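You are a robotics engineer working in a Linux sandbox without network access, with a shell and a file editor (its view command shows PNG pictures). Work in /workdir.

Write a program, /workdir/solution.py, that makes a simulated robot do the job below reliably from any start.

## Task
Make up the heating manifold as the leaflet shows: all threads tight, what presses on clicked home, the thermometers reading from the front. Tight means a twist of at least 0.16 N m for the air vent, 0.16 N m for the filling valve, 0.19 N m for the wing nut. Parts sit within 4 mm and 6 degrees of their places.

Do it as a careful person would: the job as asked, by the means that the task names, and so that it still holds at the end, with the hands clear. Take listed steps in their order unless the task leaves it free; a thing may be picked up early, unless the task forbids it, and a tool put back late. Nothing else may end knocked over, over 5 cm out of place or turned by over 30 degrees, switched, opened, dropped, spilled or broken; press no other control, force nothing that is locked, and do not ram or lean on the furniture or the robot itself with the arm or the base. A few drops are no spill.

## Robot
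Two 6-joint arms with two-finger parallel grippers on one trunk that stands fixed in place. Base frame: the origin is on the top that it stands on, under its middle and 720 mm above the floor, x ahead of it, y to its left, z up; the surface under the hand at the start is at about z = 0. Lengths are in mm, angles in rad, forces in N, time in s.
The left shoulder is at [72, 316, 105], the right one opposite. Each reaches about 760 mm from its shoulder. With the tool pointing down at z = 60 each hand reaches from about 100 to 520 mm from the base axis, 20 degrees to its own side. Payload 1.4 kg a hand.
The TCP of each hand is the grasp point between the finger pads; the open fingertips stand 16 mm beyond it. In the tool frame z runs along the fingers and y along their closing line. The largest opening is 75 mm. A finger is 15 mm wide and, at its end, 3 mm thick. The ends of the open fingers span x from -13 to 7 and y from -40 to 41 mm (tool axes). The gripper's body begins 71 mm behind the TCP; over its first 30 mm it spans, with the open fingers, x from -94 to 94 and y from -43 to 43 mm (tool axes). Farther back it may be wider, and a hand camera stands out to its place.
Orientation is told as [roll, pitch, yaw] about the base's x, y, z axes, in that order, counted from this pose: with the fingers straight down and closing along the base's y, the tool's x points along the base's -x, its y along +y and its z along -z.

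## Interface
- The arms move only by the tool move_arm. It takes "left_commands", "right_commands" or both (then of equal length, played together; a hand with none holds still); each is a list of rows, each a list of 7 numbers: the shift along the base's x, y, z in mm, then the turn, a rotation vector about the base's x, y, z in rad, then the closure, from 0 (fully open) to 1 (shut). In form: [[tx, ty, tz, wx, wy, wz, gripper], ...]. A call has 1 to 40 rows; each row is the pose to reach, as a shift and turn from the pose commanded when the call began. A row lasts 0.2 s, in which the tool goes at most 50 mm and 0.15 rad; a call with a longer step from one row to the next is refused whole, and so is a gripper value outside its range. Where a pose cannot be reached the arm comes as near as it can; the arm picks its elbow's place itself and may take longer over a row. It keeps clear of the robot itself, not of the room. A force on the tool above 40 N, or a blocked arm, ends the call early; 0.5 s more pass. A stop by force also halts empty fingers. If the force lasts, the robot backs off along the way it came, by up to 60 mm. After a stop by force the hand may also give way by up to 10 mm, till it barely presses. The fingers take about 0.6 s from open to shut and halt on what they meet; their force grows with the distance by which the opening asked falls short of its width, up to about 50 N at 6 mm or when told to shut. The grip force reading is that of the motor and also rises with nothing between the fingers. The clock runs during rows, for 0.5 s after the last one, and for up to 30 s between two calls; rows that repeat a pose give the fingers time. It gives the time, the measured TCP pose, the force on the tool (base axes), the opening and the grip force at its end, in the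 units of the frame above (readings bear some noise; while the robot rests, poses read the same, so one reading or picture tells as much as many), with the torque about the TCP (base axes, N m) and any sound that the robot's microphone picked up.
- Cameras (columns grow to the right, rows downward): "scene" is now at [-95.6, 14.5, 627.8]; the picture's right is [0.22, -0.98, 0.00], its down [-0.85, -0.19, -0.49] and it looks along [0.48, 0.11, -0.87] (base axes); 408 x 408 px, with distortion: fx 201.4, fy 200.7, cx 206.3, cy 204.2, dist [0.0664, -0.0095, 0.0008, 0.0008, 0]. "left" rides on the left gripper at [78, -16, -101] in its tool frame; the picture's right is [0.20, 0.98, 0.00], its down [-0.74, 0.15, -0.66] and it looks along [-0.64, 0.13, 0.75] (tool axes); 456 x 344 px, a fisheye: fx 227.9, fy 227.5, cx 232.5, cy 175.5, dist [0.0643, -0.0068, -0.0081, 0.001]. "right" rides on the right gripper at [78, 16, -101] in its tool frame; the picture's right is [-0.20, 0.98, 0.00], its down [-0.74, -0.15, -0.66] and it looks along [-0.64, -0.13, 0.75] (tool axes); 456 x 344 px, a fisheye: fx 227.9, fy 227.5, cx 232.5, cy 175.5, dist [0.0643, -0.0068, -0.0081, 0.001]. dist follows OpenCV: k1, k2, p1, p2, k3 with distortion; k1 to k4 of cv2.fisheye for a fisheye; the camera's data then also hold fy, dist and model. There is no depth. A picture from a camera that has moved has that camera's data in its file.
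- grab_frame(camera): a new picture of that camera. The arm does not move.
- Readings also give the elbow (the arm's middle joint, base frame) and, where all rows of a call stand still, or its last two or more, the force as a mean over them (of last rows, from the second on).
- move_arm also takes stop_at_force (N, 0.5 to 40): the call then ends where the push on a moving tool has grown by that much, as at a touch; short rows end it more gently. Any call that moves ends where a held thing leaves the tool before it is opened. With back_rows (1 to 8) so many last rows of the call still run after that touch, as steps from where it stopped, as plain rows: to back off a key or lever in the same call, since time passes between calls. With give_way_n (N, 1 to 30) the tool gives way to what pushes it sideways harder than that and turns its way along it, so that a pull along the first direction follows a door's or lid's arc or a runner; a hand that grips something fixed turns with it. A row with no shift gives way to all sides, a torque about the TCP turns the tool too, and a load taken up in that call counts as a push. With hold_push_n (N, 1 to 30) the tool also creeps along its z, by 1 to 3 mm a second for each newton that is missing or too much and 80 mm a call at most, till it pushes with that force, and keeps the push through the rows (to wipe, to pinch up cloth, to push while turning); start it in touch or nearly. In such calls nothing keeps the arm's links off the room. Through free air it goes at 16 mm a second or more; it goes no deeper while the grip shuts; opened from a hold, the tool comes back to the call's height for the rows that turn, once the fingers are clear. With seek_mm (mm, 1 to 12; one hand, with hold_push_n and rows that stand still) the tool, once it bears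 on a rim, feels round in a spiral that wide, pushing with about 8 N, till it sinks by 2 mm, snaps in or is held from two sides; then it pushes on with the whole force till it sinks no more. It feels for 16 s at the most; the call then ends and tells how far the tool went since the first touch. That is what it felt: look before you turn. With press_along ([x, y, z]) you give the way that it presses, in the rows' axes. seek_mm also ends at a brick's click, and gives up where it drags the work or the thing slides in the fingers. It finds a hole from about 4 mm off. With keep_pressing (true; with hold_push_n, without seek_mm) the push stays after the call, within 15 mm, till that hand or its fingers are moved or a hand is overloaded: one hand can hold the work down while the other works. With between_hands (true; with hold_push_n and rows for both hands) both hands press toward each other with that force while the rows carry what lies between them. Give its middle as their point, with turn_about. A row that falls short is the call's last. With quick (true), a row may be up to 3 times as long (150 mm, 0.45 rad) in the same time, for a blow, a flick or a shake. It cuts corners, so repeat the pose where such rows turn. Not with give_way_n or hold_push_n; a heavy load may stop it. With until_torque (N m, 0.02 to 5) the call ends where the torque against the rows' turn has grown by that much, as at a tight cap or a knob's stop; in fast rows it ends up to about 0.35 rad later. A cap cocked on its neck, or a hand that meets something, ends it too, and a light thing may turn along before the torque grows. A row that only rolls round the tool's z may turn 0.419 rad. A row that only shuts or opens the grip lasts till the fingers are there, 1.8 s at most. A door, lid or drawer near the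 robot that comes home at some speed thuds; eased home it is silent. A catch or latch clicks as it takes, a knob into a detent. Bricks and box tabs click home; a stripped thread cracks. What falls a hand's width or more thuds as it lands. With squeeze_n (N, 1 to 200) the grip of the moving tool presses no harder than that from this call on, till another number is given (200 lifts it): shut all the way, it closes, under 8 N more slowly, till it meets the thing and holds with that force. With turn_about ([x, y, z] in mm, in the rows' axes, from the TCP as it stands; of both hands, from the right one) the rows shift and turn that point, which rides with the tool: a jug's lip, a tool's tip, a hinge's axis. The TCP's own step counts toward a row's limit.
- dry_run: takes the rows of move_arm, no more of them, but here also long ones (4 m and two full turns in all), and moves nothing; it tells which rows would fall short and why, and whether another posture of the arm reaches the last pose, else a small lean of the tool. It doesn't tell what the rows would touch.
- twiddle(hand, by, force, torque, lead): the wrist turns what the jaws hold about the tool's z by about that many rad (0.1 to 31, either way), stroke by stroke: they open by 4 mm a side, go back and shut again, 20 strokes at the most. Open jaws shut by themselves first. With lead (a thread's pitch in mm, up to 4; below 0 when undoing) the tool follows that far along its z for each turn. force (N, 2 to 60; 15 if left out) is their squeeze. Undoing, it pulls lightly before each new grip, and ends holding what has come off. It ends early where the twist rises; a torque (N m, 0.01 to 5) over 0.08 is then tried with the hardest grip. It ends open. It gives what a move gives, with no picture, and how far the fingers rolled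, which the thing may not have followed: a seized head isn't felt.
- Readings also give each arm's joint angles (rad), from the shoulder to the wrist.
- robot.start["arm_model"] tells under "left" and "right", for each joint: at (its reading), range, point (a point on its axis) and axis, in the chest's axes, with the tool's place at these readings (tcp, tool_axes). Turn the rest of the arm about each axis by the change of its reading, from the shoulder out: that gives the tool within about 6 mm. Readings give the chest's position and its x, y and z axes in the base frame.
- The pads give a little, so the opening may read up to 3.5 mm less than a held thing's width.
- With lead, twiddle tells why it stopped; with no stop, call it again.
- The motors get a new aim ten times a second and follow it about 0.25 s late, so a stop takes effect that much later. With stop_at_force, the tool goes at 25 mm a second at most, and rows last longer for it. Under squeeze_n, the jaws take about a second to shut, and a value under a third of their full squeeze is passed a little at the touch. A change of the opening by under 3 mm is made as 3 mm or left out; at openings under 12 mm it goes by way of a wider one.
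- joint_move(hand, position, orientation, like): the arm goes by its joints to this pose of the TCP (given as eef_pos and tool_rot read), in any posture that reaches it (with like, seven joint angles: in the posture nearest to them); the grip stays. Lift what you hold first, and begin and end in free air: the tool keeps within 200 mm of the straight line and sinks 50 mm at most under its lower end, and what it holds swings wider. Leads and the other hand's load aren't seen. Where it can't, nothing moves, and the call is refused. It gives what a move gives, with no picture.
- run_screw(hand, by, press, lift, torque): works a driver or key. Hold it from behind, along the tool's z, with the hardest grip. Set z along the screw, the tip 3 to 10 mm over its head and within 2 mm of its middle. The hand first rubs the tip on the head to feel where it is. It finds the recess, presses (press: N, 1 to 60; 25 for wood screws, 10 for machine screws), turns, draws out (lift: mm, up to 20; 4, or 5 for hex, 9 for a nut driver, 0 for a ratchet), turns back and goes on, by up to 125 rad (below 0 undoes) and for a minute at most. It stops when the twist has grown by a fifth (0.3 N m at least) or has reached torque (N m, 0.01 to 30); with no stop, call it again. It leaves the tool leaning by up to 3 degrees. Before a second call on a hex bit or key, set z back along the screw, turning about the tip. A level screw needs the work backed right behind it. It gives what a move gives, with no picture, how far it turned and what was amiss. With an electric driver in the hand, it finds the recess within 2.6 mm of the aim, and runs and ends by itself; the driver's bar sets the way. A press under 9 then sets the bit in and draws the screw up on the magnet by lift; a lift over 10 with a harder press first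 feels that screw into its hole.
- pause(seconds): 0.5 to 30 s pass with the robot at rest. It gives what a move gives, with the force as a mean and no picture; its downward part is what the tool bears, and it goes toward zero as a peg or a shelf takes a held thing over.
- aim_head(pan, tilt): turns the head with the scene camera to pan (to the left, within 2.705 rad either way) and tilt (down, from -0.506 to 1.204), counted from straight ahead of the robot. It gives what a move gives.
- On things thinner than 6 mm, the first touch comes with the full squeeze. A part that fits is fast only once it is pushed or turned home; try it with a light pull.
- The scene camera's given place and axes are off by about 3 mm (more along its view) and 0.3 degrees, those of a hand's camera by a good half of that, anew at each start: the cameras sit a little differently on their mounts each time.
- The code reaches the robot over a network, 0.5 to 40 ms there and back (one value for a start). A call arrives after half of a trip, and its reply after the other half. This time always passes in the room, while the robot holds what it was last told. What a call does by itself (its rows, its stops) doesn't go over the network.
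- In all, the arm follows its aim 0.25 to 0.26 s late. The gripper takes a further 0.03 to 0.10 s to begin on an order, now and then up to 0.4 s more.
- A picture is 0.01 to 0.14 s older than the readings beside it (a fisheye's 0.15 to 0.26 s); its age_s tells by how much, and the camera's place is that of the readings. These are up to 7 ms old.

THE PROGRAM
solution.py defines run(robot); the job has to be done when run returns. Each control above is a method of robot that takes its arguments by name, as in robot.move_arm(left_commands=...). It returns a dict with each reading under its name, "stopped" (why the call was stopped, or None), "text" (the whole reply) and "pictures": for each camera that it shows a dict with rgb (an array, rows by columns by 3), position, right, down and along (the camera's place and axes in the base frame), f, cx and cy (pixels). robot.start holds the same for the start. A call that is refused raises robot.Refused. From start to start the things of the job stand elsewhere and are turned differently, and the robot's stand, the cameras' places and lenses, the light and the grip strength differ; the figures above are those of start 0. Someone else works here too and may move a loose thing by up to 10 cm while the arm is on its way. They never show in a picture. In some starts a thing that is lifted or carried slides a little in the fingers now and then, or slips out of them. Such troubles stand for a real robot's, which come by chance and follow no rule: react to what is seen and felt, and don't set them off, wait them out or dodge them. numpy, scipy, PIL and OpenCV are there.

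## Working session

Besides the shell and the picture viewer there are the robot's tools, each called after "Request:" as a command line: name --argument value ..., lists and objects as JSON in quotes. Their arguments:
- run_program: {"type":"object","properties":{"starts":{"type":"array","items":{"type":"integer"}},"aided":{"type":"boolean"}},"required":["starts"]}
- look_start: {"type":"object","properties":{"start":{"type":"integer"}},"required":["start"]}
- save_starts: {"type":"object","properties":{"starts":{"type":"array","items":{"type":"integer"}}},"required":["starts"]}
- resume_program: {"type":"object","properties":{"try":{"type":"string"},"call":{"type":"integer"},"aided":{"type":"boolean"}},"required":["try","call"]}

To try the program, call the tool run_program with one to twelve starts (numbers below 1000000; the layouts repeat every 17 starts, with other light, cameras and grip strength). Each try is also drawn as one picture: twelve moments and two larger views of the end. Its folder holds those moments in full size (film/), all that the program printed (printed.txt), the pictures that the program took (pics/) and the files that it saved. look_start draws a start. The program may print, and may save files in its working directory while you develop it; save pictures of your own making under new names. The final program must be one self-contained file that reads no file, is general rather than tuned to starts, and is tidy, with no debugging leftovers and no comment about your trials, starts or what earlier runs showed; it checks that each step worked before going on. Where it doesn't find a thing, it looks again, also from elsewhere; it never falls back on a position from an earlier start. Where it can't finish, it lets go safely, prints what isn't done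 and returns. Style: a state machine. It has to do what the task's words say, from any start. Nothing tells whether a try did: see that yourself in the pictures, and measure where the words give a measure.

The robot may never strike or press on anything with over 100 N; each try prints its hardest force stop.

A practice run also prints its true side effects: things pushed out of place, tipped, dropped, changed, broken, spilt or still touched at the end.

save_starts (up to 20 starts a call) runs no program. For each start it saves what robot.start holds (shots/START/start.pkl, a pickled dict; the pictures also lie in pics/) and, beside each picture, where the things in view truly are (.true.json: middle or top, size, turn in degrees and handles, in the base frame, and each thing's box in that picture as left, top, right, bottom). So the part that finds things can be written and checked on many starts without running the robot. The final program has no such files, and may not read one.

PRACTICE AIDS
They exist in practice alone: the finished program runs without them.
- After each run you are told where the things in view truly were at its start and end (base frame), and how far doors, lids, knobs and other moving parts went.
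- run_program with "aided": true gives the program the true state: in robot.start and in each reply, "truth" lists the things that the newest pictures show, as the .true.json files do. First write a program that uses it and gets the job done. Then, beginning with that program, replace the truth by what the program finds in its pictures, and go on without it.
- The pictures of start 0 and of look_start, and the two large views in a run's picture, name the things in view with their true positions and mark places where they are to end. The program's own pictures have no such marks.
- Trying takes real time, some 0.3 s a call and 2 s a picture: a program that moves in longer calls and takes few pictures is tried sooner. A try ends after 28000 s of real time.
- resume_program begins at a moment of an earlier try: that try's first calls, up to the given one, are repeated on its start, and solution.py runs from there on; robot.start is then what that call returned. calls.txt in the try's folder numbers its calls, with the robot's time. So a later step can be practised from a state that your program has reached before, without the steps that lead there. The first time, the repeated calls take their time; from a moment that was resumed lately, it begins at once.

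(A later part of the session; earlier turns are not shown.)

```bash
cd /workdir && cat src/g_room.py
```

```text
# ------------------------------------------------------------------------- what is known of the bench

HEAD_POST = np.array([(0.0, 0.0, 0.0), (-96.0, 14.0, 628.0)])


class Body:
    """A thing on the bench. A part has a kind, and a place once it sits on the manifold."""

    def __init__(self, shape, T, kind=None, merit=0.0):
        self.shape, self.pose, self.kind, self.merit = shape, T, kind, merit
        self.place = self.picture = self.fit = None
        self.views, self.failures = [], []

    @property
    def middle(self):
        return apply(self.pose, self.kind.middle)

    @property
    def rest(self):
        return self.kind.rests[-1 if abs(self.pose[2, 2]) < 0.7 else 0]

    def overlaps(self, other):
        points = apply(inverse(self.pose) @ other.pose, other.kind.skin[0])
        return (self.shape.distance(points, 5.0) < 3).mean() > 0.22 or length(self.middle - other.middle) < 18

    def settled(self, eye):
        """Its pose, levelled and slid along the line of sight from eye till it rests on the bench."""
        rest, ray = self.rest, self.middle - eye
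        middle = apply(rest, self.kind.middle)
        axis = 0 if rest is self.kind.rests[0] else 2
        yaw = heading(self.pose[:3, axis]) - heading(rest[:3, axis])
        return shift(*(eye + ray * (middle[2] - eye[2]) / ray[2])) @ spin(EZ, yaw) @ shift(*-middle) @ rest


def in_camera(picture, bodies):
    return [(body.shape, inverse(picture.pose) @ body.pose) for body in bodies]


def segment_distance(p, a, b):
    t = np.clip(((p - a) * (b - a)).sum(-1) / ((b - a) ** 2).sum(-1), 0, 1)
    return np.linalg.norm(p - a - t[..., None] * (b - a), axis=-1)


class Sweep:
    """A picture made ready for searching: a grid of rays, and which of them no known body accounts for."""

    def __init__(self, picture, bodies):
        self.picture, self.pitch = picture, 3 if picture.fisheye else 1
        self.uv = np.stack(np.meshgrid(*[np.arange(0, n, self.pitch) for n in picture.size]), -1)
        self.rays = picture.rays(self.uv.reshape(-1, 2))
        self.open = picture.inside(self.uv)
        self.hide(picture.hand + in_camera(picture, bodies))

    def hide(self, bodies):
        index = np.nonzero(self.open.ravel())[0]
        self.open.ravel()[index[first_hit(bodies, self.rays[index])[1] >= 0]] = False

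    def shows(self, uv):
        x, y = (np.clip(np.rint(uv[..., k] / self.pitch).astype(int), 0, self.open.shape[1 - k] - 1) for k in (0, 1))
        return self.open[y, x]

    def spots(self, colour, height, wanted, pitch):
        """Places on the bench where a point at this height would show in this colour."""
        picture = self.picture
        rays = self.rays[(self.open & (picture.suit(self.uv, colour) > 0.45)).ravel()] @ picture.pose[:3, :3].T
        rays = rays[rays[:, 2] < -0.35]
        p = picture.pose[:3, 3] + rays * (height - picture.pose[2, 3]) / rays[:, 2:]
        return np.unique(np.rint(p[wanted(p)] * (1, 1, 0) / pitch), axis=0) * pitch

    def scores(self, skin, T, spots):
        """For a shape at T above each spot: the area that shows in the right colours, and its share of all."""
        picture, (point, normal, colour, area) = self.picture, skin
        point, normal, camera = apply(T, point), normal @ T[:3, :3].T, inverse(picture.pose)
        facing = unit(picture.pose[:3, 3] - spots) @ normal.T
        centre = apply(camera, spots).astype(np.float32)[:, None]
        uv, rim = (picture.pixels(centre + (p @ camera[:3, :3].T).astype(np.float32)) for p in (point, point + 5 * normal))
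        front = np.maximum(facing, 0) * (colour != ANY)
        right = (front * self.shows(uv) * (2 * picture.suit(uv, colour) - 1)).sum(1)
        spill = ((np.abs(facing) < 0.3) * self.shows(rim) * picture.suit(rim, colour)).sum(1)
        return (right - 0.5 * spill) * area, right / (front.sum(1) + 1e-6)

    def guesses(self, skin, rest, key, colour, yaws, wanted, pitch=5.0, count=6, apart=20.0):
        """The likeliest poses of a shape that rests in this way, by colour alone; two headings for each place."""
        key = apply(rest, key)
        spots = self.spots(colour, key[2], wanted, pitch)
        if not len(spots):
            return []
        turns = [spin(EZ, yaw) @ shift(-key[0], -key[1]) @ rest for yaw in yaws]
        if len(spots) > 60 and len(turns) > 1:
            rough = [column[::4] for column in skin[:3]] + [skin[3]]
            best = np.max([self.scores(rough, T, spots)[0] for T in turns], 0)
            spots = spots[np.argsort(-best)[:max(60, 25 * count)]]
        score, share = np.array([self.scores(skin, T, spots) for T in turns]).transpose(1, 0, 2)
        found = []
        for _ in range(count):
            turn, spot = np.unravel_index(np.argmax(score), score.shape)
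            if score[turn, spot] <= 0:
                break
            near = np.linalg.norm(spots - spots[spot], axis=1) < apart
            other = np.where(np.outer(np.abs(wrap(yaws - yaws[turn])) > 1, near), score, -np.inf)
            pairs = [(turn, spot), np.unravel_index(np.argmax(other), score.shape)]
            pairs = pairs[:1 + (other.max() > 0.5 * score[turn, spot])]
            found += [shift(*spots[s]) @ turns[t] for t, s in pairs if share[t, s] > 0.12]
            score[:, near] = -np.inf
        return found

    def parts(self, kind, wanted, bodies, count=6, floor=0.0):
        """Parts of this kind that the picture may show, the most convincing first."""
        picture, found = self.picture, []
        others = picture.hand + in_camera(picture, bodies)
        for rest, (key, colour) in itertools.product(kind.rests, kind.keys):
            span = pi if len(kind.turns) == 2 else 2 * pi
            yaws = np.arange(0, span, min(pi / 12, 12 / kind.size.max()))
            yaws = yaws[:1] if kind.round and rest is kind.rests[0] else yaws
            for T in self.guesses(kind.skin, shift(z=floor) @ rest, key, colour, yaws, wanted, count=count):
                part = self.measure(kind, T, others, spans=(7, 4, 2.5, 2) if picture.fisheye else (3, 2, 1.5))
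                if part.merit > 0.12:
                    found.append(part)
        return sorted(found, key=lambda part: -part.merit)

    def measure(self, kind, T, others, spans):
        """The part fitted to the picture from the resting pose T on, with a merit from 0 to 1."""
        picture = self.picture
        roll = 0.2 if abs(T[2, 2]) < 0.5 else 0.01
        along = unit(np.cross(np.cross(EZ, T[:3, 2]), EZ)) if roll > 0.1 else EX
        axes = picture.pose[:3, :3].T @ np.array([along, np.cross(EZ, along), EZ]).T
        T = inverse(picture.pose) @ T
        prior = information([12, 12, 2.0, roll, 0.015, 0.3], axes, T[:3, :3] @ kind.middle)
        fit = fit_edges(picture, kind.shape, T, prior, others, spans=spans)
        T = kind.levelled(picture.pose @ fit.pose)
        spot = T[None, :3, 3] * (1, 1, 0)
        share = self.scores(kind.skin, shift(*-spot[0]) @ T, spot)[1][0]
        for patch in kind.patches:
            share *= 0.15 + 0.85 * ramp(self.scores(patch, shift(*-spot[0]) @ T, spot)[1][0], -0.7, -0.1)
        part = Body(kind.shape, T, kind, fit.support ** 2 * math.sqrt(max(share, 0)) * min(1.0, fit.count / 18))
        part.picture, part.fit = picture, fit
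        return part


def dial_heading(picture, T):
    """The pose of a thermometer, turned so that its x axis points to the top of the dial, and how clear that is."""
    r, a = np.meshgrid(np.arange(2, 16.1, 0.5), np.radians(np.arange(360)), indexing='ij')
    x, y = r * np.cos(a), r * np.sin(a)
    p = apply(inverse(picture.pose) @ T, np.stack([x, y, 0 * x + 26.1], -1))
    seen = first_hit(picture.hand, unit(p.reshape(-1, 3)))[0].reshape(r.shape) > np.linalg.norm(p, axis=-1)
    light = picture.colour_at(picture.pixels(p)).min(-1)
    ink = np.clip(1 - light / np.median(light, 1, keepdims=True), 0, 0.5) * seen
    ticks = (r > 12.5) * (np.abs(wrap(a)) < 2.3) * np.exp(-(r * wrap(a, pi / 6)) ** 2)
    text = np.exp(-((x + 9) / 3.3) ** 4 - (y / 4.8) ** 4)
    needle = (r < 10.5) * np.exp(-(r * wrap(a - 1.49)) ** 2)
    marks = (2 * ticks + 0.5 * text + needle) * np.sqrt(r)
    marks, ink = (v - v.mean(1, keepdims=True) for v in (marks, ink * np.sqrt(r)))
    match = np.fft.irfft((np.fft.rfft(ink) * np.fft.rfft(marks).conj()).sum(0)) / (length(ink) * length(marks) + 1e-9)
    return T @ spin(EZ, np.radians(np.argmax(match))), float(match.max())


class Room:
    """The plate, the leaflet, the parts and the two arms, and how much room they leave."""

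    def __init__(self, arms):
        self.arms, self.parts = arms, []
        self.plate = self.leaflet = None

    def bodies(self, without=None):
        carried = [arm.load for arm in self.arms]
        return [body for body in [self.plate, self.leaflet] + self.parts
                if body is not None and body is not without and body not in carried]

    def gap(self, points, without=None, reach=45.0, bench=True):
        """Distance of points from the bench and what stands on it."""
        gap = np.minimum(points[:, 2], reach) if bench else np.full(len(points), reach)
        for body in self.bodies(without):
            radius = length(body.shape.high - body.shape.low) / 2 + reach
            centre = apply(body.pose, (body.shape.high + body.shape.low) / 2)
            near = np.nonzero(((points - centre) ** 2).sum(1) < radius ** 2)[0]
            if len(near):
                gap[near] = np.minimum(gap[near], body.shape.distance(apply(inverse(body.pose), points[near]), reach))
        return gap

    def robot_gap(self, arm, points, centres):
        """Distance of points (n, m, 3) from the head's post, the arm's own base and upper arm, and the other arm."""
        shoulder, elbow = centres[:, None, 0], centres[:, None, 1]
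        limbs = [(*HEAD_POST, 48), (shoulder, elbow, 40), (shoulder, shoulder + EZ, 52)]
        for other in self.arms:
            limbs.append((arm_base(other.hand) * (1, 1, 0), arm_base(other.hand) * (1, 1, 0.6), 48))
            if other is not arm:
                T, chain = other.tool(links=True)
                chain = [*chain, T[:3, 3]]
                limbs += [(a, b, r) for a, b, r in zip(chain, chain[1:], (52, 45, 45, 125))]
        return np.min([segment_distance(points, a, b) - r for a, b, r in limbs], 0)

    def clearance(self, arm, q, opening, without=None, load=None, tips=0.0):
        """For each posture in q, the least gap between the arm, with its load (points, tool axes), and all else.

        tips is allowed in addition between the fingers and the bench top.
        """
        if not len(q):
            return np.zeros(0)
        T, centres = arm.tool(q, links=True)
        balls = hand_balls(arm.hand, round(opening))
        if load is not None:
            balls = np.vstack([balls, np.c_[load, np.zeros(len(load))]])
        points, radius = apply(T, balls[:, :3]), balls[:, 3]
        own = (self.robot_gap(arm, points, centres) - radius).min(1)
        t = np.array([0.3, 0.6, 1.0])[:, None]
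        links = np.concatenate([centres[:, 1:2] + t * (centres[:, 2:3] - centres[:, 1:2]), centres[:, 3:]], 1)
        own = np.minimum(own, (segment_distance(links, *HEAD_POST) - 85).min(1))
        points, radius = np.concatenate([points, links], 1), np.r_[radius, np.full(4, 36.0)]
        gap = self.gap(points.reshape(-1, 3), without, 55.0).reshape(len(q), -1)
        gap = np.where((gap == points[..., 2]) & (radius == 0), gap + tips, gap)
        return np.minimum(own, (gap - radius).min(1))

    def on_bench(self, p):
        """Which points lie where a loose part could be, within the arms' reach and before the leaflet."""
        flat = p[:, :2]
        reach = np.min([np.linalg.norm(flat - arm_base(hand)[:2], axis=1) for hand in SIDE], 0)
        ok = (reach < 730) & (reach > 60) & (flat[:, 0] > 40) & (np.abs(flat[:, 1]) < 720)
        if self.leaflet is not None:
            local = apply(inverse(self.leaflet.pose), p)
            ok &= (local[:, 0] < 0) | (np.abs(local[:, 1]) > 211)
        return ok & (np.linalg.norm(flat, axis=1) > 60)

    def add(self, found):
        """Takes in newly seen parts; of two that claim the same room, the more convincing one stays."""
        for part in found:
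            rivals = [other for other in self.parts if other.overlaps(part) or part.overlaps(other)]
            twin = next((other for other in rivals if other.kind is part.kind and other.rest is part.rest), part)
            part.views = twin.views
            if part.merit > 0.6 and part.kind.size.max() < 120 and all(view is not part.picture for view, _ in part.views):
                part.views.append((part.picture, apply(part.fit.pose, part.kind.middle)))
            if all(other.place is None and other.merit < part.merit for other in rivals):
                self.parts = [other for other in self.parts if other not in rivals] + [part]

    def keep_best(self):
        """Forgets the least convincing parts of each kind of which too many were seen."""
        ranked = sorted(self.parts, key=lambda part: (part.place is None, -part.merit))
        self.parts = [part for kind in KINDS.values() for part in [p for p in ranked if p.kind is kind][:kind.count]]
```

```bash
cd /workdir && cat src/h_plan.py
```

```text
# ------------------------------------------------------------------------------------------- planning

HOVER = 45.0
PARKED = np.array([-1.0, -0.15, 1.25, 1.1, pi / 2, 0.0])
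REGRASP_COST = 4.0


class Move:
    """One pick and place: the arm, the number of the grasp, the opening before it, and the poses the part may end in."""

    def __init__(self, arm, number, opening, targets, final, cost):
        self.arm, self.number, self.opening = arm, number, opening
        self.targets, self.final, self.cost = targets, final, cost


def load_points(arm):
    return None if arm.load is None else apply(arm.held, arm.load.kind.hull)


def column(arm, T, heights):
    """The postures with the tool at these heights above T."""
    return arm.near_joints(np.array([shift(z=h) @ T for h in heights]))


def posture_cost(arm, T):
    """How awkward it is to work with the tool at T; infinite where the arm can't."""
    q = arm.joints(T)
    room = leeway(q)
    return np.where(room > 0.04, 1.5 * ramp(-room, -0.2, -0.04) ** 2 + ramp(-q[..., 2], -0.85, -0.4) ** 2
                    + 2 * (1 + T[..., 2, 2]), np.inf)


def bench_cost(kind, T, numbers=slice(None)):
    """For grasps of a part that rests at T: how near the hand comes to the bench, and how lopsided it holds."""
    tools, widths, loose = T @ kind.grasps[numbers], kind.widths[numbers], kind.loose[numbers]
    cost = np.full(len(tools), np.inf)
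    index = np.nonzero((tools[:, 2, 2] < -0.4) & (np.abs(tools[:, 2, 1]) < (0.55 if kind.round else 0.2))
                       & ((abs(T[2, 2]) < 0.5) | ~loose))[0]
    for width in np.unique(widths[index]):
        some = index[widths[index] == width]
        balls = hand_balls('right', round(min(width + 16, OPEN)))
        height = apply(tools[some], balls[:, :3])[..., 2] - balls[:, 3]
        tips, body = height[:, balls[:, 2] > -12].min(1), height[:, balls[:, 2] <= -12].min(1)
        cost[some] = np.where((tips > 0.5) & (body > 2.5), 2 * ramp(-body, -14, -2.5) ** 2 + ramp(-tips, -3, 0), np.inf)
    return cost + 8 * tools[:, 2, 1] ** 2 + 4.0 * loose


def mount_cost(arm, kind, T):
    """Beyond posture_cost: pressing and turning go best with the tool upright and the wrist above the work."""
    cost = posture_cost(arm, T)
    if kind.joint != 'lay':
        wrist = TOOL * T[..., :2, 2] + (kind.joint == 'press') * TOOL_OFFSET * T[..., :2, 0]
        cost = cost + (np.linalg.norm(wrist, axis=-1) / 55) ** 4
    return cost


class Planner:
    """Chooses grasps, places to set a part down on the way, and paths."""

    def __init__(self, room):
        self.room = room
        self.random = np.random.default_rng(1)
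        self.views = self.random.uniform([-1.5, -0.6, 0.6, 0.0, 0.8, -1.9], [1.7, 1.1, 2.3, 1.45, 2.34, 1.9], (24000, 6))

    def margin(self, arm, q, opening, load):
        return self.room.clearance(arm, q, opening, load=load) - 30 * (leeway(q) < 0.02)

    def route(self, arm, goal, opening, start=None, load=None):
        """A clear path to the posture goal that the robot's guard lets pass, or None."""
        check = start is None
        start, load = arm.q if check else start, load_points(arm) if check else load
        ends = self.margin(arm, np.array([start, goal]), opening, load)
        if ends[1] < 0:
            return None
        swing = np.array([550, 550, 450, 300, 250, 130]) + (0 if load is None else np.abs(load).max())

        def clear(a, b):
            q = np.linspace(a, b, int(np.abs(b - a) @ swing / 22) + 3)
            need = np.min([np.full(len(q), 16.0)] + [gap - 2 + 0.04 * np.abs(q - end) @ swing
                                                     for gap, end in zip(ends, (start, goal))], 0)
            return all((self.margin(arm, q[k::4], opening, load) > need[k::4]).all() for k in (2, 0, 1, 3))

        def lifted(q, height):
            return column(arm, arm.tool(q), [height])[0]

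        def trials():
            yield []
            for height in (40, 80, 130, 190):
                up = [lifted(q, max(15.0, height + 70 - arm.tool(q)[2, 3])) for q in (start, goal)]
                yield from ([up[1]], [up[0]], up)
            for _ in range(60):
                up = [lifted(q, self.random.uniform(20, 160)) for q in (start, goal)]
                via = (up[0] + up[1]) / 2 + self.random.normal(0, 1, 6) * (0.35, 0.2, 0.3, 0.3, 0.3, 0.5)
                yield [up[0], np.clip(via, LOWEST + 0.1, HIGHEST - 0.1), up[1]]

        refusals = 0
        for vias in trials():
            path = [start, *vias, goal]
            if all(clear(a, b) for a, b in zip(path, path[1:])):
                if not check or arm.would_pass(path[1:]):
                    return path[1:]
                refusals += 1
                if refusals > 3:
                    break
        return None

    def room_cost(self, arm, T, opening, without=None, heights=(0, 15, 30, HOVER)):
        """How tight it is for the hand to come down to T and go up again; infinite where it would touch."""
        q = arm.raised(arm.joints(T), heights)
        gap = self.room.clearance(arm, q, opening, without, tips=6.0).min()
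        return 3 * ramp(-gap, -7, -1) ** 2 if gap > 1 and leeway(q).min() > 0.02 else np.inf

    def best_tool(self, arm, tools, cost, openings, without):
        """Of these tool poses, each with a cost so far, the one that is best with the room it finds.

        Gives its whole cost, its number and the best of the openings, of which the first is preferred.
        """
        best = np.inf, None, None
        for k in np.argsort(cost)[:10]:
            for rank, opening in enumerate(np.minimum(openings, OPEN)):
                if cost[k] + 0.4 * rank < best[0]:
                    total = cost[k] + 0.4 * rank + self.room_cost(arm, tools[k], opening, without)
                    best = (total, k, opening) if total < best[0] else best
        return best

    def placing(self, arm, part, targets, grip, width, final):
        """Of the poses in which the part may be set down with this grasp, the best and its cost."""
        tools = targets @ grip
        cost = mount_cost(arm, part.kind, tools) if final else posture_cost(arm, tools) + 8 * tools[:, 2, 1] ** 2
        cost, k, _ = self.best_tool(arm, tools, cost, [width + 12], part)
        return None if k is None else targets[k], cost

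    def stations(self, part):
        """Free places on the bench in each way that the part can rest there, with a cost for each."""
        kind, room = part.kind, self.room
        spots = np.array([(x, y, 0.0) for x in range(130, 531, 25) for y in range(-550, 551, 25)])
        reach = np.min([np.linalg.norm(spots[:, :2] - arm_base(hand)[:2], axis=1) for hand in SIDE], 0)
        gap = room.gap(spots + 20 * EZ, part, 110.0, bench=False) - kind.size[:2].min() / 2
        keep = (reach > 190) & (reach < 440) & (gap > 22) & room.on_bench(spots)
        spots = spots[keep][np.argsort(-gap[keep])]
        chosen = []
        for spot in spots:
            if all(length(spot - other) > 45 for other in chosen):
                chosen.append(spot)
        poses, costs = [], []
        for number, rest in enumerate(kind.rests):
            yaws = [0] if kind.alike and number == 0 else np.arange(12) * pi / 6
            T = np.array([shift(*spot) @ spin(EZ, yaw) @ rest for spot in chosen for yaw in yaws]).reshape(-1, 4, 4)
            hull = apply(T, kind.hull[:24])
            gap = room.gap(hull.reshape(-1, 3), part, 50.0, bench=False).reshape(hull.shape[:2])
            for foot in [arm_base(hand) for hand in SIDE] + [0 * EX]:
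                gap = np.minimum(gap, np.linalg.norm(hull[..., :2] - foot[:2], axis=2) - 90)
            gap = gap.min(1)
            poses.append(T[gap > 14])
            costs.append(1.5 * ramp(-gap[gap > 14], -50, -14) ** 2 + np.linalg.norm(T[gap > 14, :2, 3] - part.pose[:2, 3], axis=1) / 600)
        return poses, np.concatenate(costs)

    def visit_costs(self, kind, poses):
        """For each arm, pose (all resting alike) and family of grasps: the cost of working there, were nothing in the way."""
        costs = np.full((len(self.room.arms), len(poses), kind.family.max() + 1), np.inf)
        base = bench_cost(kind, poses[0])
        usable = np.nonzero(base < np.inf)[0]
        for a, arm in enumerate(self.room.arms):
            cost = posture_cost(arm, poses[:, None] @ kind.grasps[usable]) + base[usable]
            for k, family in enumerate(kind.family[usable]):
                costs[a, :, family] = np.minimum(costs[a, :, family], cost[:, k])
        return costs

    @staticmethod
    def cheapest_way(visits, tolls, mounts):
        """The cost and the steps (arm, place, family) from place 0 to the goal (place -1), with two stops at most."""
        onward, values = [mounts], []
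        for _ in range(2):
            values.append((visits + onward[-1][:, None]).min((0, 2)) + tolls)
            onward.append((visits + values[-1][:, None]).min(1))
        totals = [(visits[:, 0] + cost).min() for cost in onward]
        steps, place = [], 0
        for stops in range(int(np.argmin(totals)), -1, -1):
            a, family = np.unravel_index(np.argmin(visits[:, place] + onward[stops]), mounts.shape)
            steps.append((a, place, family))
            place = int(np.argmin(visits[a, :, family] + values[stops - 1])) if stops else -1
            steps.append((a, place, family))
        return min(totals), steps

    def plan(self, part, goal):
        """The next move on the part's cheapest way to its goal, or None.

        The way is first sought as if nothing stood about; then the room at each of its steps is checked.
        """
        kind, arms = part.kind, self.room.arms
        first = np.unique(kind.family, return_index=True)[1]
        goals, poses, tolls = goal @ kind.turns, part.pose[None], np.array([np.inf])
        mounts = np.array([mount_cost(arm, kind, goals[:, None] @ kind.grasps[first]).min(0) for arm in arms])
        mounts[:, kind.loose[first]] = np.inf
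        visits, checked, widened = self.visit_costs(kind, poses), {}, False
        for _ in range(400):
            total, steps = self.cheapest_way(visits, tolls, mounts)
            if total > REGRASP_COST + 2 and not widened:
                stations, costs = self.stations(part)
                visits = np.concatenate([visits] + [self.visit_costs(kind, T) for T in stations if len(T)], 1)
                poses, tolls, widened = np.concatenate([poses] + stations), np.r_[tolls, costs + REGRASP_COST], True
                continue
            if total == np.inf:
                break
            unchecked = [step for step in steps if step not in checked]
            if not unchecked:
                (a, _, family), (_, place, _) = steps[:2]
                number, opening = checked[steps[0]]
                targets = goals if place < 0 else poses[place] @ kind.turns[:None if kind.alike and not kind.loose[number] else 1]
                return Move(arms[a], number, opening, targets, place < 0, total)
            a, place, family = step = unchecked[0]
            members, width = np.nonzero(kind.family == family)[0], kind.widths[first[family]]
            if place < 0:
                checked[step], mounts[a, family] = self.placing(arms[a], part, goals, kind.grasps[members[0]], width, True)
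                continue
            tools = poses[place] @ kind.grasps[members]
            cost = posture_cost(arms[a], tools) + bench_cost(kind, poses[place], members)
            for hand, tool in part.failures * (place == 0):
                alike = np.linalg.norm(tools[:, :3, :3] - tool[:3, :3], axis=(1, 2)) < 0.5
                cost = cost + 3.0 * alike * (hand == arms[a].hand)
            visits[a, place, family], k, opening = self.best_tool(arms[a], tools, cost, [width + 22, width + 14],
                                                                  part if place else None)
            checked[step] = None if k is None else (members[k], opening)
        return None

    def viewpoints(self, arm, picture, points):
        """Postures in free air, and for each how well its camera would see each of the points (0 to 1)."""
        T = arm.tool(self.views)
        camera = T @ arm.mount
        keep = (T[:, 2, 3] > 135) & (T[:, 2, 2] < -0.55) & (camera[:, 2, 3] > 190) & (camera[:, 2, 3] < 330)
        q, camera = self.views[keep], camera[keep]
        sweep = Sweep(picture, [])
        sweep.open = cv2.erode(sweep.open.astype(np.uint8), np.ones((11, 11), np.uint8), borderValue=0) > 0
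        p = apply(inverse(camera), points).astype(np.float32)
        distance = np.linalg.norm(p, axis=2)
        steep = (camera[:, 2, 3, None] - points[:, 2]) / distance
        return q, sweep.shows(picture.pixels(p)) * ramp(-distance, -440, -310) * ramp(steep, 0.45, 0.65)
```

```bash
cd /workdir && cat src/i_bench.py src/j_hands.py
```

```text
# -------------------------------------------------------------------------------------------- the job


def say(*words):
    print(*words, flush=True)


class Bench:
    """Getting to know the bench: where the plate, the leaflet and the parts are, and how the arms' readings err."""

    def __init__(self, robot):
        self.robot = robot
        self.arms = [Arm(robot, hand) for hand in SIDE]
        self.room = Room(self.arms)
        self.planner, self.calibration = Planner(self.room), Calibration(self.arms)
        self.plate = Shape(plate_solids(), 4)
        self.sample = {}

    def travel(self, arm, goal, opening=None, rest=3):
        """Takes the arm to a posture by a clear path."""
        for other in self.arms:
            if other is not arm and np.abs(other.q - PARKED).max() > 0.2 and other.load is None:
                self.park(other)
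        arm.anchor()
        path = self.planner.route(arm, goal, max(arm.opening if opening is None else opening, arm.width))
        if path is None:
            raise Trouble(f'the {arm.hand} arm has no clear way')
        arm.follow(path, opening, rest)

    def park(self, arm):
        arm.anchor()
        path = self.planner.route(arm, PARKED, arm.width)
        arm.follow(path or self.way_up(arm) + [PARKED], rest=0)

    @staticmethod
    def way_up(arm):
        """A way straight up and back from wherever the arm is, to above everything."""
        path = list(column(arm, arm.tool(), [40, 90]))
        return path + [np.r_[path[-1][0], PARKED[1:5], path[-1][5]]]

    def clear_the_view(self):
        for arm in self.arms:
            arm.anchor()
            arm.follow(self.way_up(arm) + [PARKED], OPEN, rest=0)

    def head_sweep(self, pan):
        self.robot.aim_head(pan=pan, tilt=1.0)
        self.robot.pause(seconds=0.5)
        return Sweep(Picture(self.robot.grab_frame(camera='scene')['pictures']['scene']), self.room.bodies())

    def find_fixture(self, sweep, shape, key, colour, wanted, spread, spans):
        camera = inverse(sweep.picture.pose)
        guesses = sweep.guesses(shape.skin(600), np.eye(4), key, colour, np.arange(-0.4, 0.41, 0.05), wanted, 8, 4, 30)
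        fits = [fit_edges(sweep.picture, shape, camera @ T, information(spread, camera[:3, :3]), spans=spans) for T in guesses]
        fit = max(fits, key=lambda fit: fit.support * fit.count, default=None)
        if fit is None or fit.support < 0.7:
            return None
        T = sweep.picture.pose @ fit.pose
        return Body(shape, shift(*T[:2, 3]) @ spin(EZ, heading(T[:3, 0])))

    def find_fixtures(self):
        """Finds the plate, the leaflet and the bars with the head's camera."""
        room = self.room
        for pan in (0.0, 0.5, -0.5, 0.25, -0.25):
            sweep = self.head_sweep(pan)
            room.plate = room.plate or self.find_fixture(sweep, self.plate, (-BAR_X, 60, PLATE_TOP), BLUE, room.on_bench,
                                                         [15, 15, 2, 0.005, 0.005, 0.1], (5, 3, 2, 1.5))
            room.leaflet = room.leaflet or self.find_fixture(sweep, LEAFLET, (10, 0, 17), WHITE, room.on_bench,
                                                             [25, 25, 2, 0.005, 0.02, 0.1], (10, 7, 5, 3, 2))
            if room.plate and room.leaflet:
                sweep.hide(in_camera(sweep.picture, room.bodies()))
                for kind in self.missing(['red bar', 'blue bar']):
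                    room.add(sweep.parts(kind, room.on_bench, room.bodies(), 2)[:1])
                if not self.missing(['red bar', 'blue bar']):
                    return
        if not (room.plate and room.leaflet):
            raise Trouble('the plate or the leaflet is not to be seen')

    def missing(self, names=KINDS, merit=0.2):
        return [KINDS[name] for name in names
                if sum(part.kind.name == name and part.merit > merit for part in self.room.parts) < KINDS[name].count]

    def tour(self, arm, postures):
        """Pictures from these postures, taken in a short round; those that can't be reached are left out."""
        postures = list(postures)
        while postures:
            k = int(np.argmin([(np.abs(q - arm.q) * (2.5, 2, 2, 1, 1, 1)).max() for q in postures]))
            try:
                self.travel(arm, postures.pop(k), OPEN)
            except Trouble:
                continue
            yield arm.look()

    def free_views(self, arm, postures):
        return self.room.clearance(arm, postures, OPEN) > 18

    def calibrate(self, arm):
        """Looks at the plate from several sides and fits the error of the arm's readings to what is seen."""
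        room, pictures, found = self.room, [], 0
        self.sample[arm] = arm.look()
        points = apply(room.plate.pose, [(x, y, PLATE_TOP) for x in (-70, 0, 70) for y in (-110, 0, 110)])
        postures, sight = self.planner.viewpoints(arm, self.sample[arm], points)
        postures = postures[np.argsort(-sight.sum(1))[:160]]
        weights = np.array([2, 2, 2, 1, 1, 0.7])
        for picture in self.tour(arm, spread_out(postures[self.free_views(arm, postures)] * weights, 7) / weights):
            pictures.append(picture)
            found += self.sight_plate(picture, wide=found < 3)
        if found < 3:
            raise Trouble(f'the {arm.hand} camera does not make out the plate')
        arm.find_mount(pictures)
        self.recalibrate()
        return pictures

    def sight_plate(self, picture, wide):
        """Adds a sighting of the plate to the calibration; wide allows for a camera pose that is still rough."""
        room = self.room
        picture.update()
        T = inverse(picture.pose) @ room.plate.pose
        starts = [spin(axis, 0.06) @ T for axis in (EX, -EX, EY, -EY)] * wide + [T]
        others = picture.hand + in_camera(picture, room.bodies(room.plate)) * (not wide)
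        fits = [fit_edges(picture, self.plate, S, information([20] * 3 + [0.1] * 3), others, anchor=T,
                          spans=(20, 14, 10, 6, 4, 2.5, 2)) for S in starts]
        fit = max(fits, key=lambda fit: fit.count)
        if fit.support < 0.7 or fit.count < 120:
            return False
        self.calibration.sightings.append((picture, fit))
        self.recalibrate()
        return True

    def recalibrate(self):
        """Refits the arms' errors to all that they have seen so far, and moves the parts to suit."""
        self.calibration.landmarks = [(apply(part.rest, part.kind.middle)[2], part.views)
                                      for part in self.room.parts if len(part.views) > 1]
        self.calibration.solve(self.room.plate.pose)
        for part in self.room.parts:
            if part.picture.arm is not None:
                part.picture.update()
                part.pose = part.picture.pose @ part.fit.pose
                part.pose = part.settled(part.picture.pose[:3, 3])

    def cells(self):
        """A grid of points over the part of the bench on which loose parts may lie."""
        p = np.array([(x, y, 15.0) for x in range(90, 760, 40) for y in range(-700, 701, 40)])
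        return p[self.room.on_bench(p) & (self.room.plate.shape.distance(apply(inverse(self.room.plate.pose), p)) > 10)]

    def scan(self, arm, points, kinds, wanted, enough=lambda: False, most=9):
        """Looks at these points from as few postures as will do, and takes in the parts seen."""
        postures, sight = self.planner.viewpoints(arm, self.sample[arm], points)
        sight *= self.planner.random.uniform(0.8, 1, (len(sight), 1))
        chosen, seen = [], np.zeros(len(points))
        while len(chosen) < most:
            gain = np.maximum(sight - seen, 0).sum(1)
            k = int(np.argmax(gain))
            if gain[k] < max(0.3, 0.012 * len(points)):
                break
            if self.free_views(arm, postures[k:k + 1])[0]:
                chosen.append(postures[k])
                seen = np.maximum(seen, np.minimum(1.4 * sight[k], 1))
            sight[k] = 0
        for picture in self.tour(arm, chosen):
            self.take_in(picture, kinds, wanted)
            if enough():
                return

    def take_in(self, picture, kinds, wanted):
        """Adds the parts of these kinds that the picture shows to what is known."""
        picture.update()
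        room, eye = self.room, picture.pose[:3, 3]
        fixed = [body for body in room.bodies() if body.kind is None or body.kind not in kinds or body.place is not None]
        sweep = Sweep(picture, fixed)
        for kind in kinds:
            found = sweep.parts(kind, lambda p: wanted(p) & (np.linalg.norm(p - eye, axis=1) < 450), fixed, kind.count + 1)
            room.add(found)
            sure = [part for part in found if part.merit > 0.45 and part in room.parts]
            fixed = fixed + sure
            sweep.hide(in_camera(picture, sure))
        self.recalibrate()

    def survey(self, arm, kinds):
        cells = self.cells()
        cells = cells[cells[:, 1] * SIDE[arm.hand] < 30]
        for picture in self.calibrate(arm):
            self.take_in(picture, kinds, self.room.on_bench)
        self.scan(arm, cells, kinds, self.room.on_bench)


# ------------------------------------------------------------------------------------- handling parts

PAD = np.array([0.0, 0.0, 8.0])
GRASP_SLACK, REST_SLACK = np.array([1.8, 1.8, 2, 0.06, 0.06, 0.05]), np.array([4, 4, 2, 0.03, 0.03, 0.1])
WIDE_SPANS, NARROW_SPANS = (14, 9, 6, 4, 2.5, 2), (6, 4, 2.5, 2)


class Handling(Bench):
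    """Taking parts up and setting them down, guided by the hand's camera."""

    def remeasure(self, part, sweep, spans=WIDE_SPANS):
        """Fits a loose part anew where it is thought to lie; says whether it is there."""
        picture = sweep.picture
        found = sweep.measure(part.kind, part.pose, picture.hand + in_camera(picture, self.room.bodies(part)), spans)
        log('   remeasure', part.kind.name, 'merit', found.merit, 'sup', found.fit.support, 'n', found.fit.count, 'moved', difference(found.pose, part.pose))
        there = found.merit > 0.3 or found.fit.support > 0.6 and found.fit.count > 100
        if there:
            part.pose = found.pose
        return there

    def locate(self, part, picture):
        """Measures a loose part and its neighbours in a picture from close by."""
        room, sweep = self.room, Sweep(picture, [])
        for other in room.bodies(part):
            if other.kind is not None and other.place is None and length(other.middle - part.middle) < 110:
                self.remeasure(other, sweep, (9, 6, 4, 2.5, 2))
        if not self.remeasure(part, sweep):
            others = room.bodies(part)
            found = Sweep(picture, others).parts(part.kind, lambda p: np.linalg.norm(p - part.middle, axis=1) < 140, others, 3)
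            if not found or found[0].merit < 0.3:
                room.parts.remove(part)
                raise Trouble(f'the {part.kind.name} is not where it was')
            part.pose = found[0].pose

    def pick(self, part, move):
        arm, kind = move.arm, part.kind
        grasps, width = kind.grasps[kind.family == kind.family[move.number]], kind.widths[move.number]
        planned = part.pose @ kind.grasps[move.number]

        def nearest_grasp():
            return min(grasps, key=lambda G: length((part.pose @ G - planned)[:3, :3]))

        self.travel(arm, arm.raised(arm.joints(planned), [HOVER])[0], move.opening)
        self.locate(part, arm.look())
        goal = part.pose @ nearest_grasp()
        if length(difference(goal, planned) / np.repeat([16, 0.3], 3)) > 1:
            raise Trouble(f'the {kind.name} lies otherwise than thought')
        arm.approach(goal, PAD, GRASP_SLACK, 7)
        self.remeasure(part, Sweep(arm.look(), []), NARROW_SPANS)
        grip = nearest_grasp()
        goal = part.pose @ grip
        miss = arm.steer(goal, PAD, GRASP_SLACK)
        above = arm.lower(apply(goal, PAD)[2], PAD)
        off = difference(inverse(arm.tool()) @ goal, np.eye(4))
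        arm.grip(0)
        log('  grip', kind.name, 'miss', miss, 'above', above, 'off', off, 'width', arm.width, 'of', width, arm.reply[arm.hand + '_grasp_force'])
        if not -6 < arm.width - width < 4:
            part.failures.append((arm.hand, goal))
            arm.grip(move.opening)
            arm.rise(HOVER)
            raise Trouble(f'the fingers did not close on the {kind.name} as they should')
        arm.load, arm.held = part, shift(off[0], 0, off[2]) @ spin(EY, off[4]) @ inverse(grip)
        arm.rise(HOVER)
        log('  lifted: force', arm.reply[arm.hand + '_mean force'], 'aim-q', arm.aim - arm.q)
        self.measure_hold(arm, arm.look())

    def measure_hold(self, arm, picture):
        """Measures how the load sits in the fingers."""
        kind, to_camera = arm.load.kind, inverse(arm.mount)
        T = to_camera @ arm.held
        prior = information([1.5, 0.5, 1.5, 0.012, 0.04, 0.012], to_camera[:3, :3], apply(to_camera, PAD) - T[:3, 3])
        others = picture.hand + in_camera(picture, self.room.bodies())
        slides = [shift(x, 0, z) @ shift(*PAD) @ spin(EY, turn) @ shift(*-PAD)
                  for turn in (0, -0.2, 0.2) for x, z in ((0, 0), (0, 8), (7, 4), (-7, 4), (0, 16), (0, -7))]
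        fit = fit_widely(picture, kind.shape, [to_camera @ slide @ arm.held for slide in slides], prior, others, (10, 7, 4, 2.5, 2))
        log('   hold', kind.name, 'sup', fit.support, 'n', fit.count, 'moved', difference(arm.mount @ fit.pose, arm.held), 'sd', np.sqrt(np.diag(fit.cov)), 'w', arm.width)
        if fit.support > 0.5:
            arm.held = arm.mount @ fit.pose

    def carry(self, arm, move, height):
        """Takes the load to above the best of the move's targets, and gives that."""
        target, cost = self.planner.placing(arm, arm.load, move.targets, inverse(arm.held), arm.width, move.final)
        if target is None:
            raise Trouble(f'there is no room to set the {arm.load.kind.name} down')
        self.travel(arm, arm.raised(arm.joints(target @ inverse(arm.held)), [height])[0])
        return target

    def let_go(self, arm, T):
        """Opens the fingers on a part that rests at T, and leaves it."""
        part, spare = arm.load, 16
        arm.load, part.pose = None, T
        arm.grip(arm.width + spare)
        arm.rise(HOVER)

    def set_down(self, arm, move):
        part = arm.load
        target = self.carry(arm, move, 30)
        self.measure_hold(arm, arm.look())
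        goal, point = target @ inverse(arm.held), arm.held[:3, 3]
        arm.approach(goal, point, REST_SLACK, 8)
        miss = arm.steer(goal, point, REST_SLACK)
        above = arm.lower(target[2, 3] - 3, point)
        log('  set down', part.kind.name, 'miss', miss, 'above', above, 'force', arm.reply[arm.hand + '_mean force'])
        part.pose = arm.tool() @ arm.held
        self.let_go(arm, part.settled(part.middle + EZ))
        part.failures = []
        self.locate(part, arm.look())


class Joining(Handling):
    """Fitting parts to the manifold."""

    def sight_manifold(self, picture, base):
        """Where the plate, or the bar base on it, is in the picture; the pose is in the frame of the arm's readings."""
        room, arm = self.room, picture.arm
        fitted = [part for part in room.bodies() if part.kind is not None and part.place is not None]
        shape = Shape([solid for body in [room.plate] + fitted
                       for solid in moved(body.shape.solids, inverse(room.plate.pose) @ body.pose)], 4)
        hand = picture.hand + ([] if arm.load is None else [(arm.load.shape, inverse(arm.mount) @ arm.held)])
        others = hand + in_camera(picture, [body for body in room.bodies(room.plate) if body not in fitted])
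        T = inverse(picture.pose) @ room.plate.pose
        starts = [T] + [T @ shift(*step) for step in np.vstack([np.eye(3), -np.eye(3)]) * 7]
        prior = information([5] * 3 + [0.015] * 3, lever=-T[:3, 3])
        fit = fit_widely(picture, shape, starts, prior, others, WIDE_SPANS, T)
        log('   manifold sup', fit.support, 'n', fit.count, 'off', difference(picture.pose @ fit.pose, room.plate.pose))
        if fit.support < 0.5 or fit.count < 40:
            raise Trouble('the manifold cannot be made out')
        T = fit.pose @ inverse(room.plate.pose) @ base.pose
        if base is not room.plate:
            around = hand + [(body.shape, T @ inverse(base.pose) @ body.pose) for body in room.bodies(base)]
            prior = information([1.5, 1.5, 0.4, 0.002, 0.01, 0.006], T[:3, :3])
            fit = fit_edges(picture, base.shape, T, prior, around, spans=(4, 2.5, 2))
            log('   base sup', fit.support, 'n', fit.count, 'off', difference(inverse(T) @ fit.pose, np.eye(4)))
            T = fit.pose if fit.support > 0.5 else T
        return picture.pose @ T

    def sight_seat(self, arm, base, target):
        """Takes a picture; gives the load's seat in the frame of the arm's readings."""
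        picture = arm.look()
        self.measure_hold(arm, picture)
        seat = self.sight_manifold(picture, base) @ inverse(base.pose) @ target
        log('   SEEN part-seat', difference(arm.tool() @ arm.held, seat))
        return seat

    def offer(self, arm, move, base):
        """Brings the load over its seat and lowers it on; gives the target and the seat as seen."""
        kind = arm.load.kind
        target = self.carry(arm, move, kind.entry + 22)
        seat = self.sight_seat(arm, base, target)
        slack = np.array([0.5, 0.5, 2, 0.025, 0.025, 0.15 if len(kind.turns) > 2 else 0.008])
        arm.approach(shift(z=kind.entry - 1) @ seat @ inverse(arm.held), arm.held[:3, 3], slack, 9)
        seat = self.sight_seat(arm, base, target)
        point = arm.held[:3, 3]
        miss = arm.steer(shift(z=kind.entry - 1) @ seat @ inverse(arm.held), point, slack)
        log('  steered', miss)
        above = arm.lower(seat[2, 3] - 2, point)
        log('  lowered', difference(arm.tool() @ arm.held, seat), 'force', arm.reply[arm.hand + '_mean force'])
        return target, self.sight_seat(arm, base, target)

    def measure_seated(self, part, picture, base):
        """Measures a part that has been left on the manifold; gives how far it is off its place."""
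        room = self.room
        seen = self.sight_manifold(picture, base) @ inverse(base.pose)
        others = picture.hand + [(body.shape, inverse(picture.pose) @ seen @ body.pose) for body in room.bodies(part)]
        T = inverse(picture.pose) @ seen @ part.pose
        fit = fit_edges(picture, part.shape, T, information([3, 3, 3, 0.05, 0.05, 0.05]), others, spans=(8, 5, 3, 2, 2))
        T = inverse(seen) @ picture.pose @ fit.pose
        log('   seated', part.kind.name, 'sup', fit.support, 'n', fit.count, 'in plate', difference(inverse(room.plate.pose) @ T, np.eye(4)))
        return T
```

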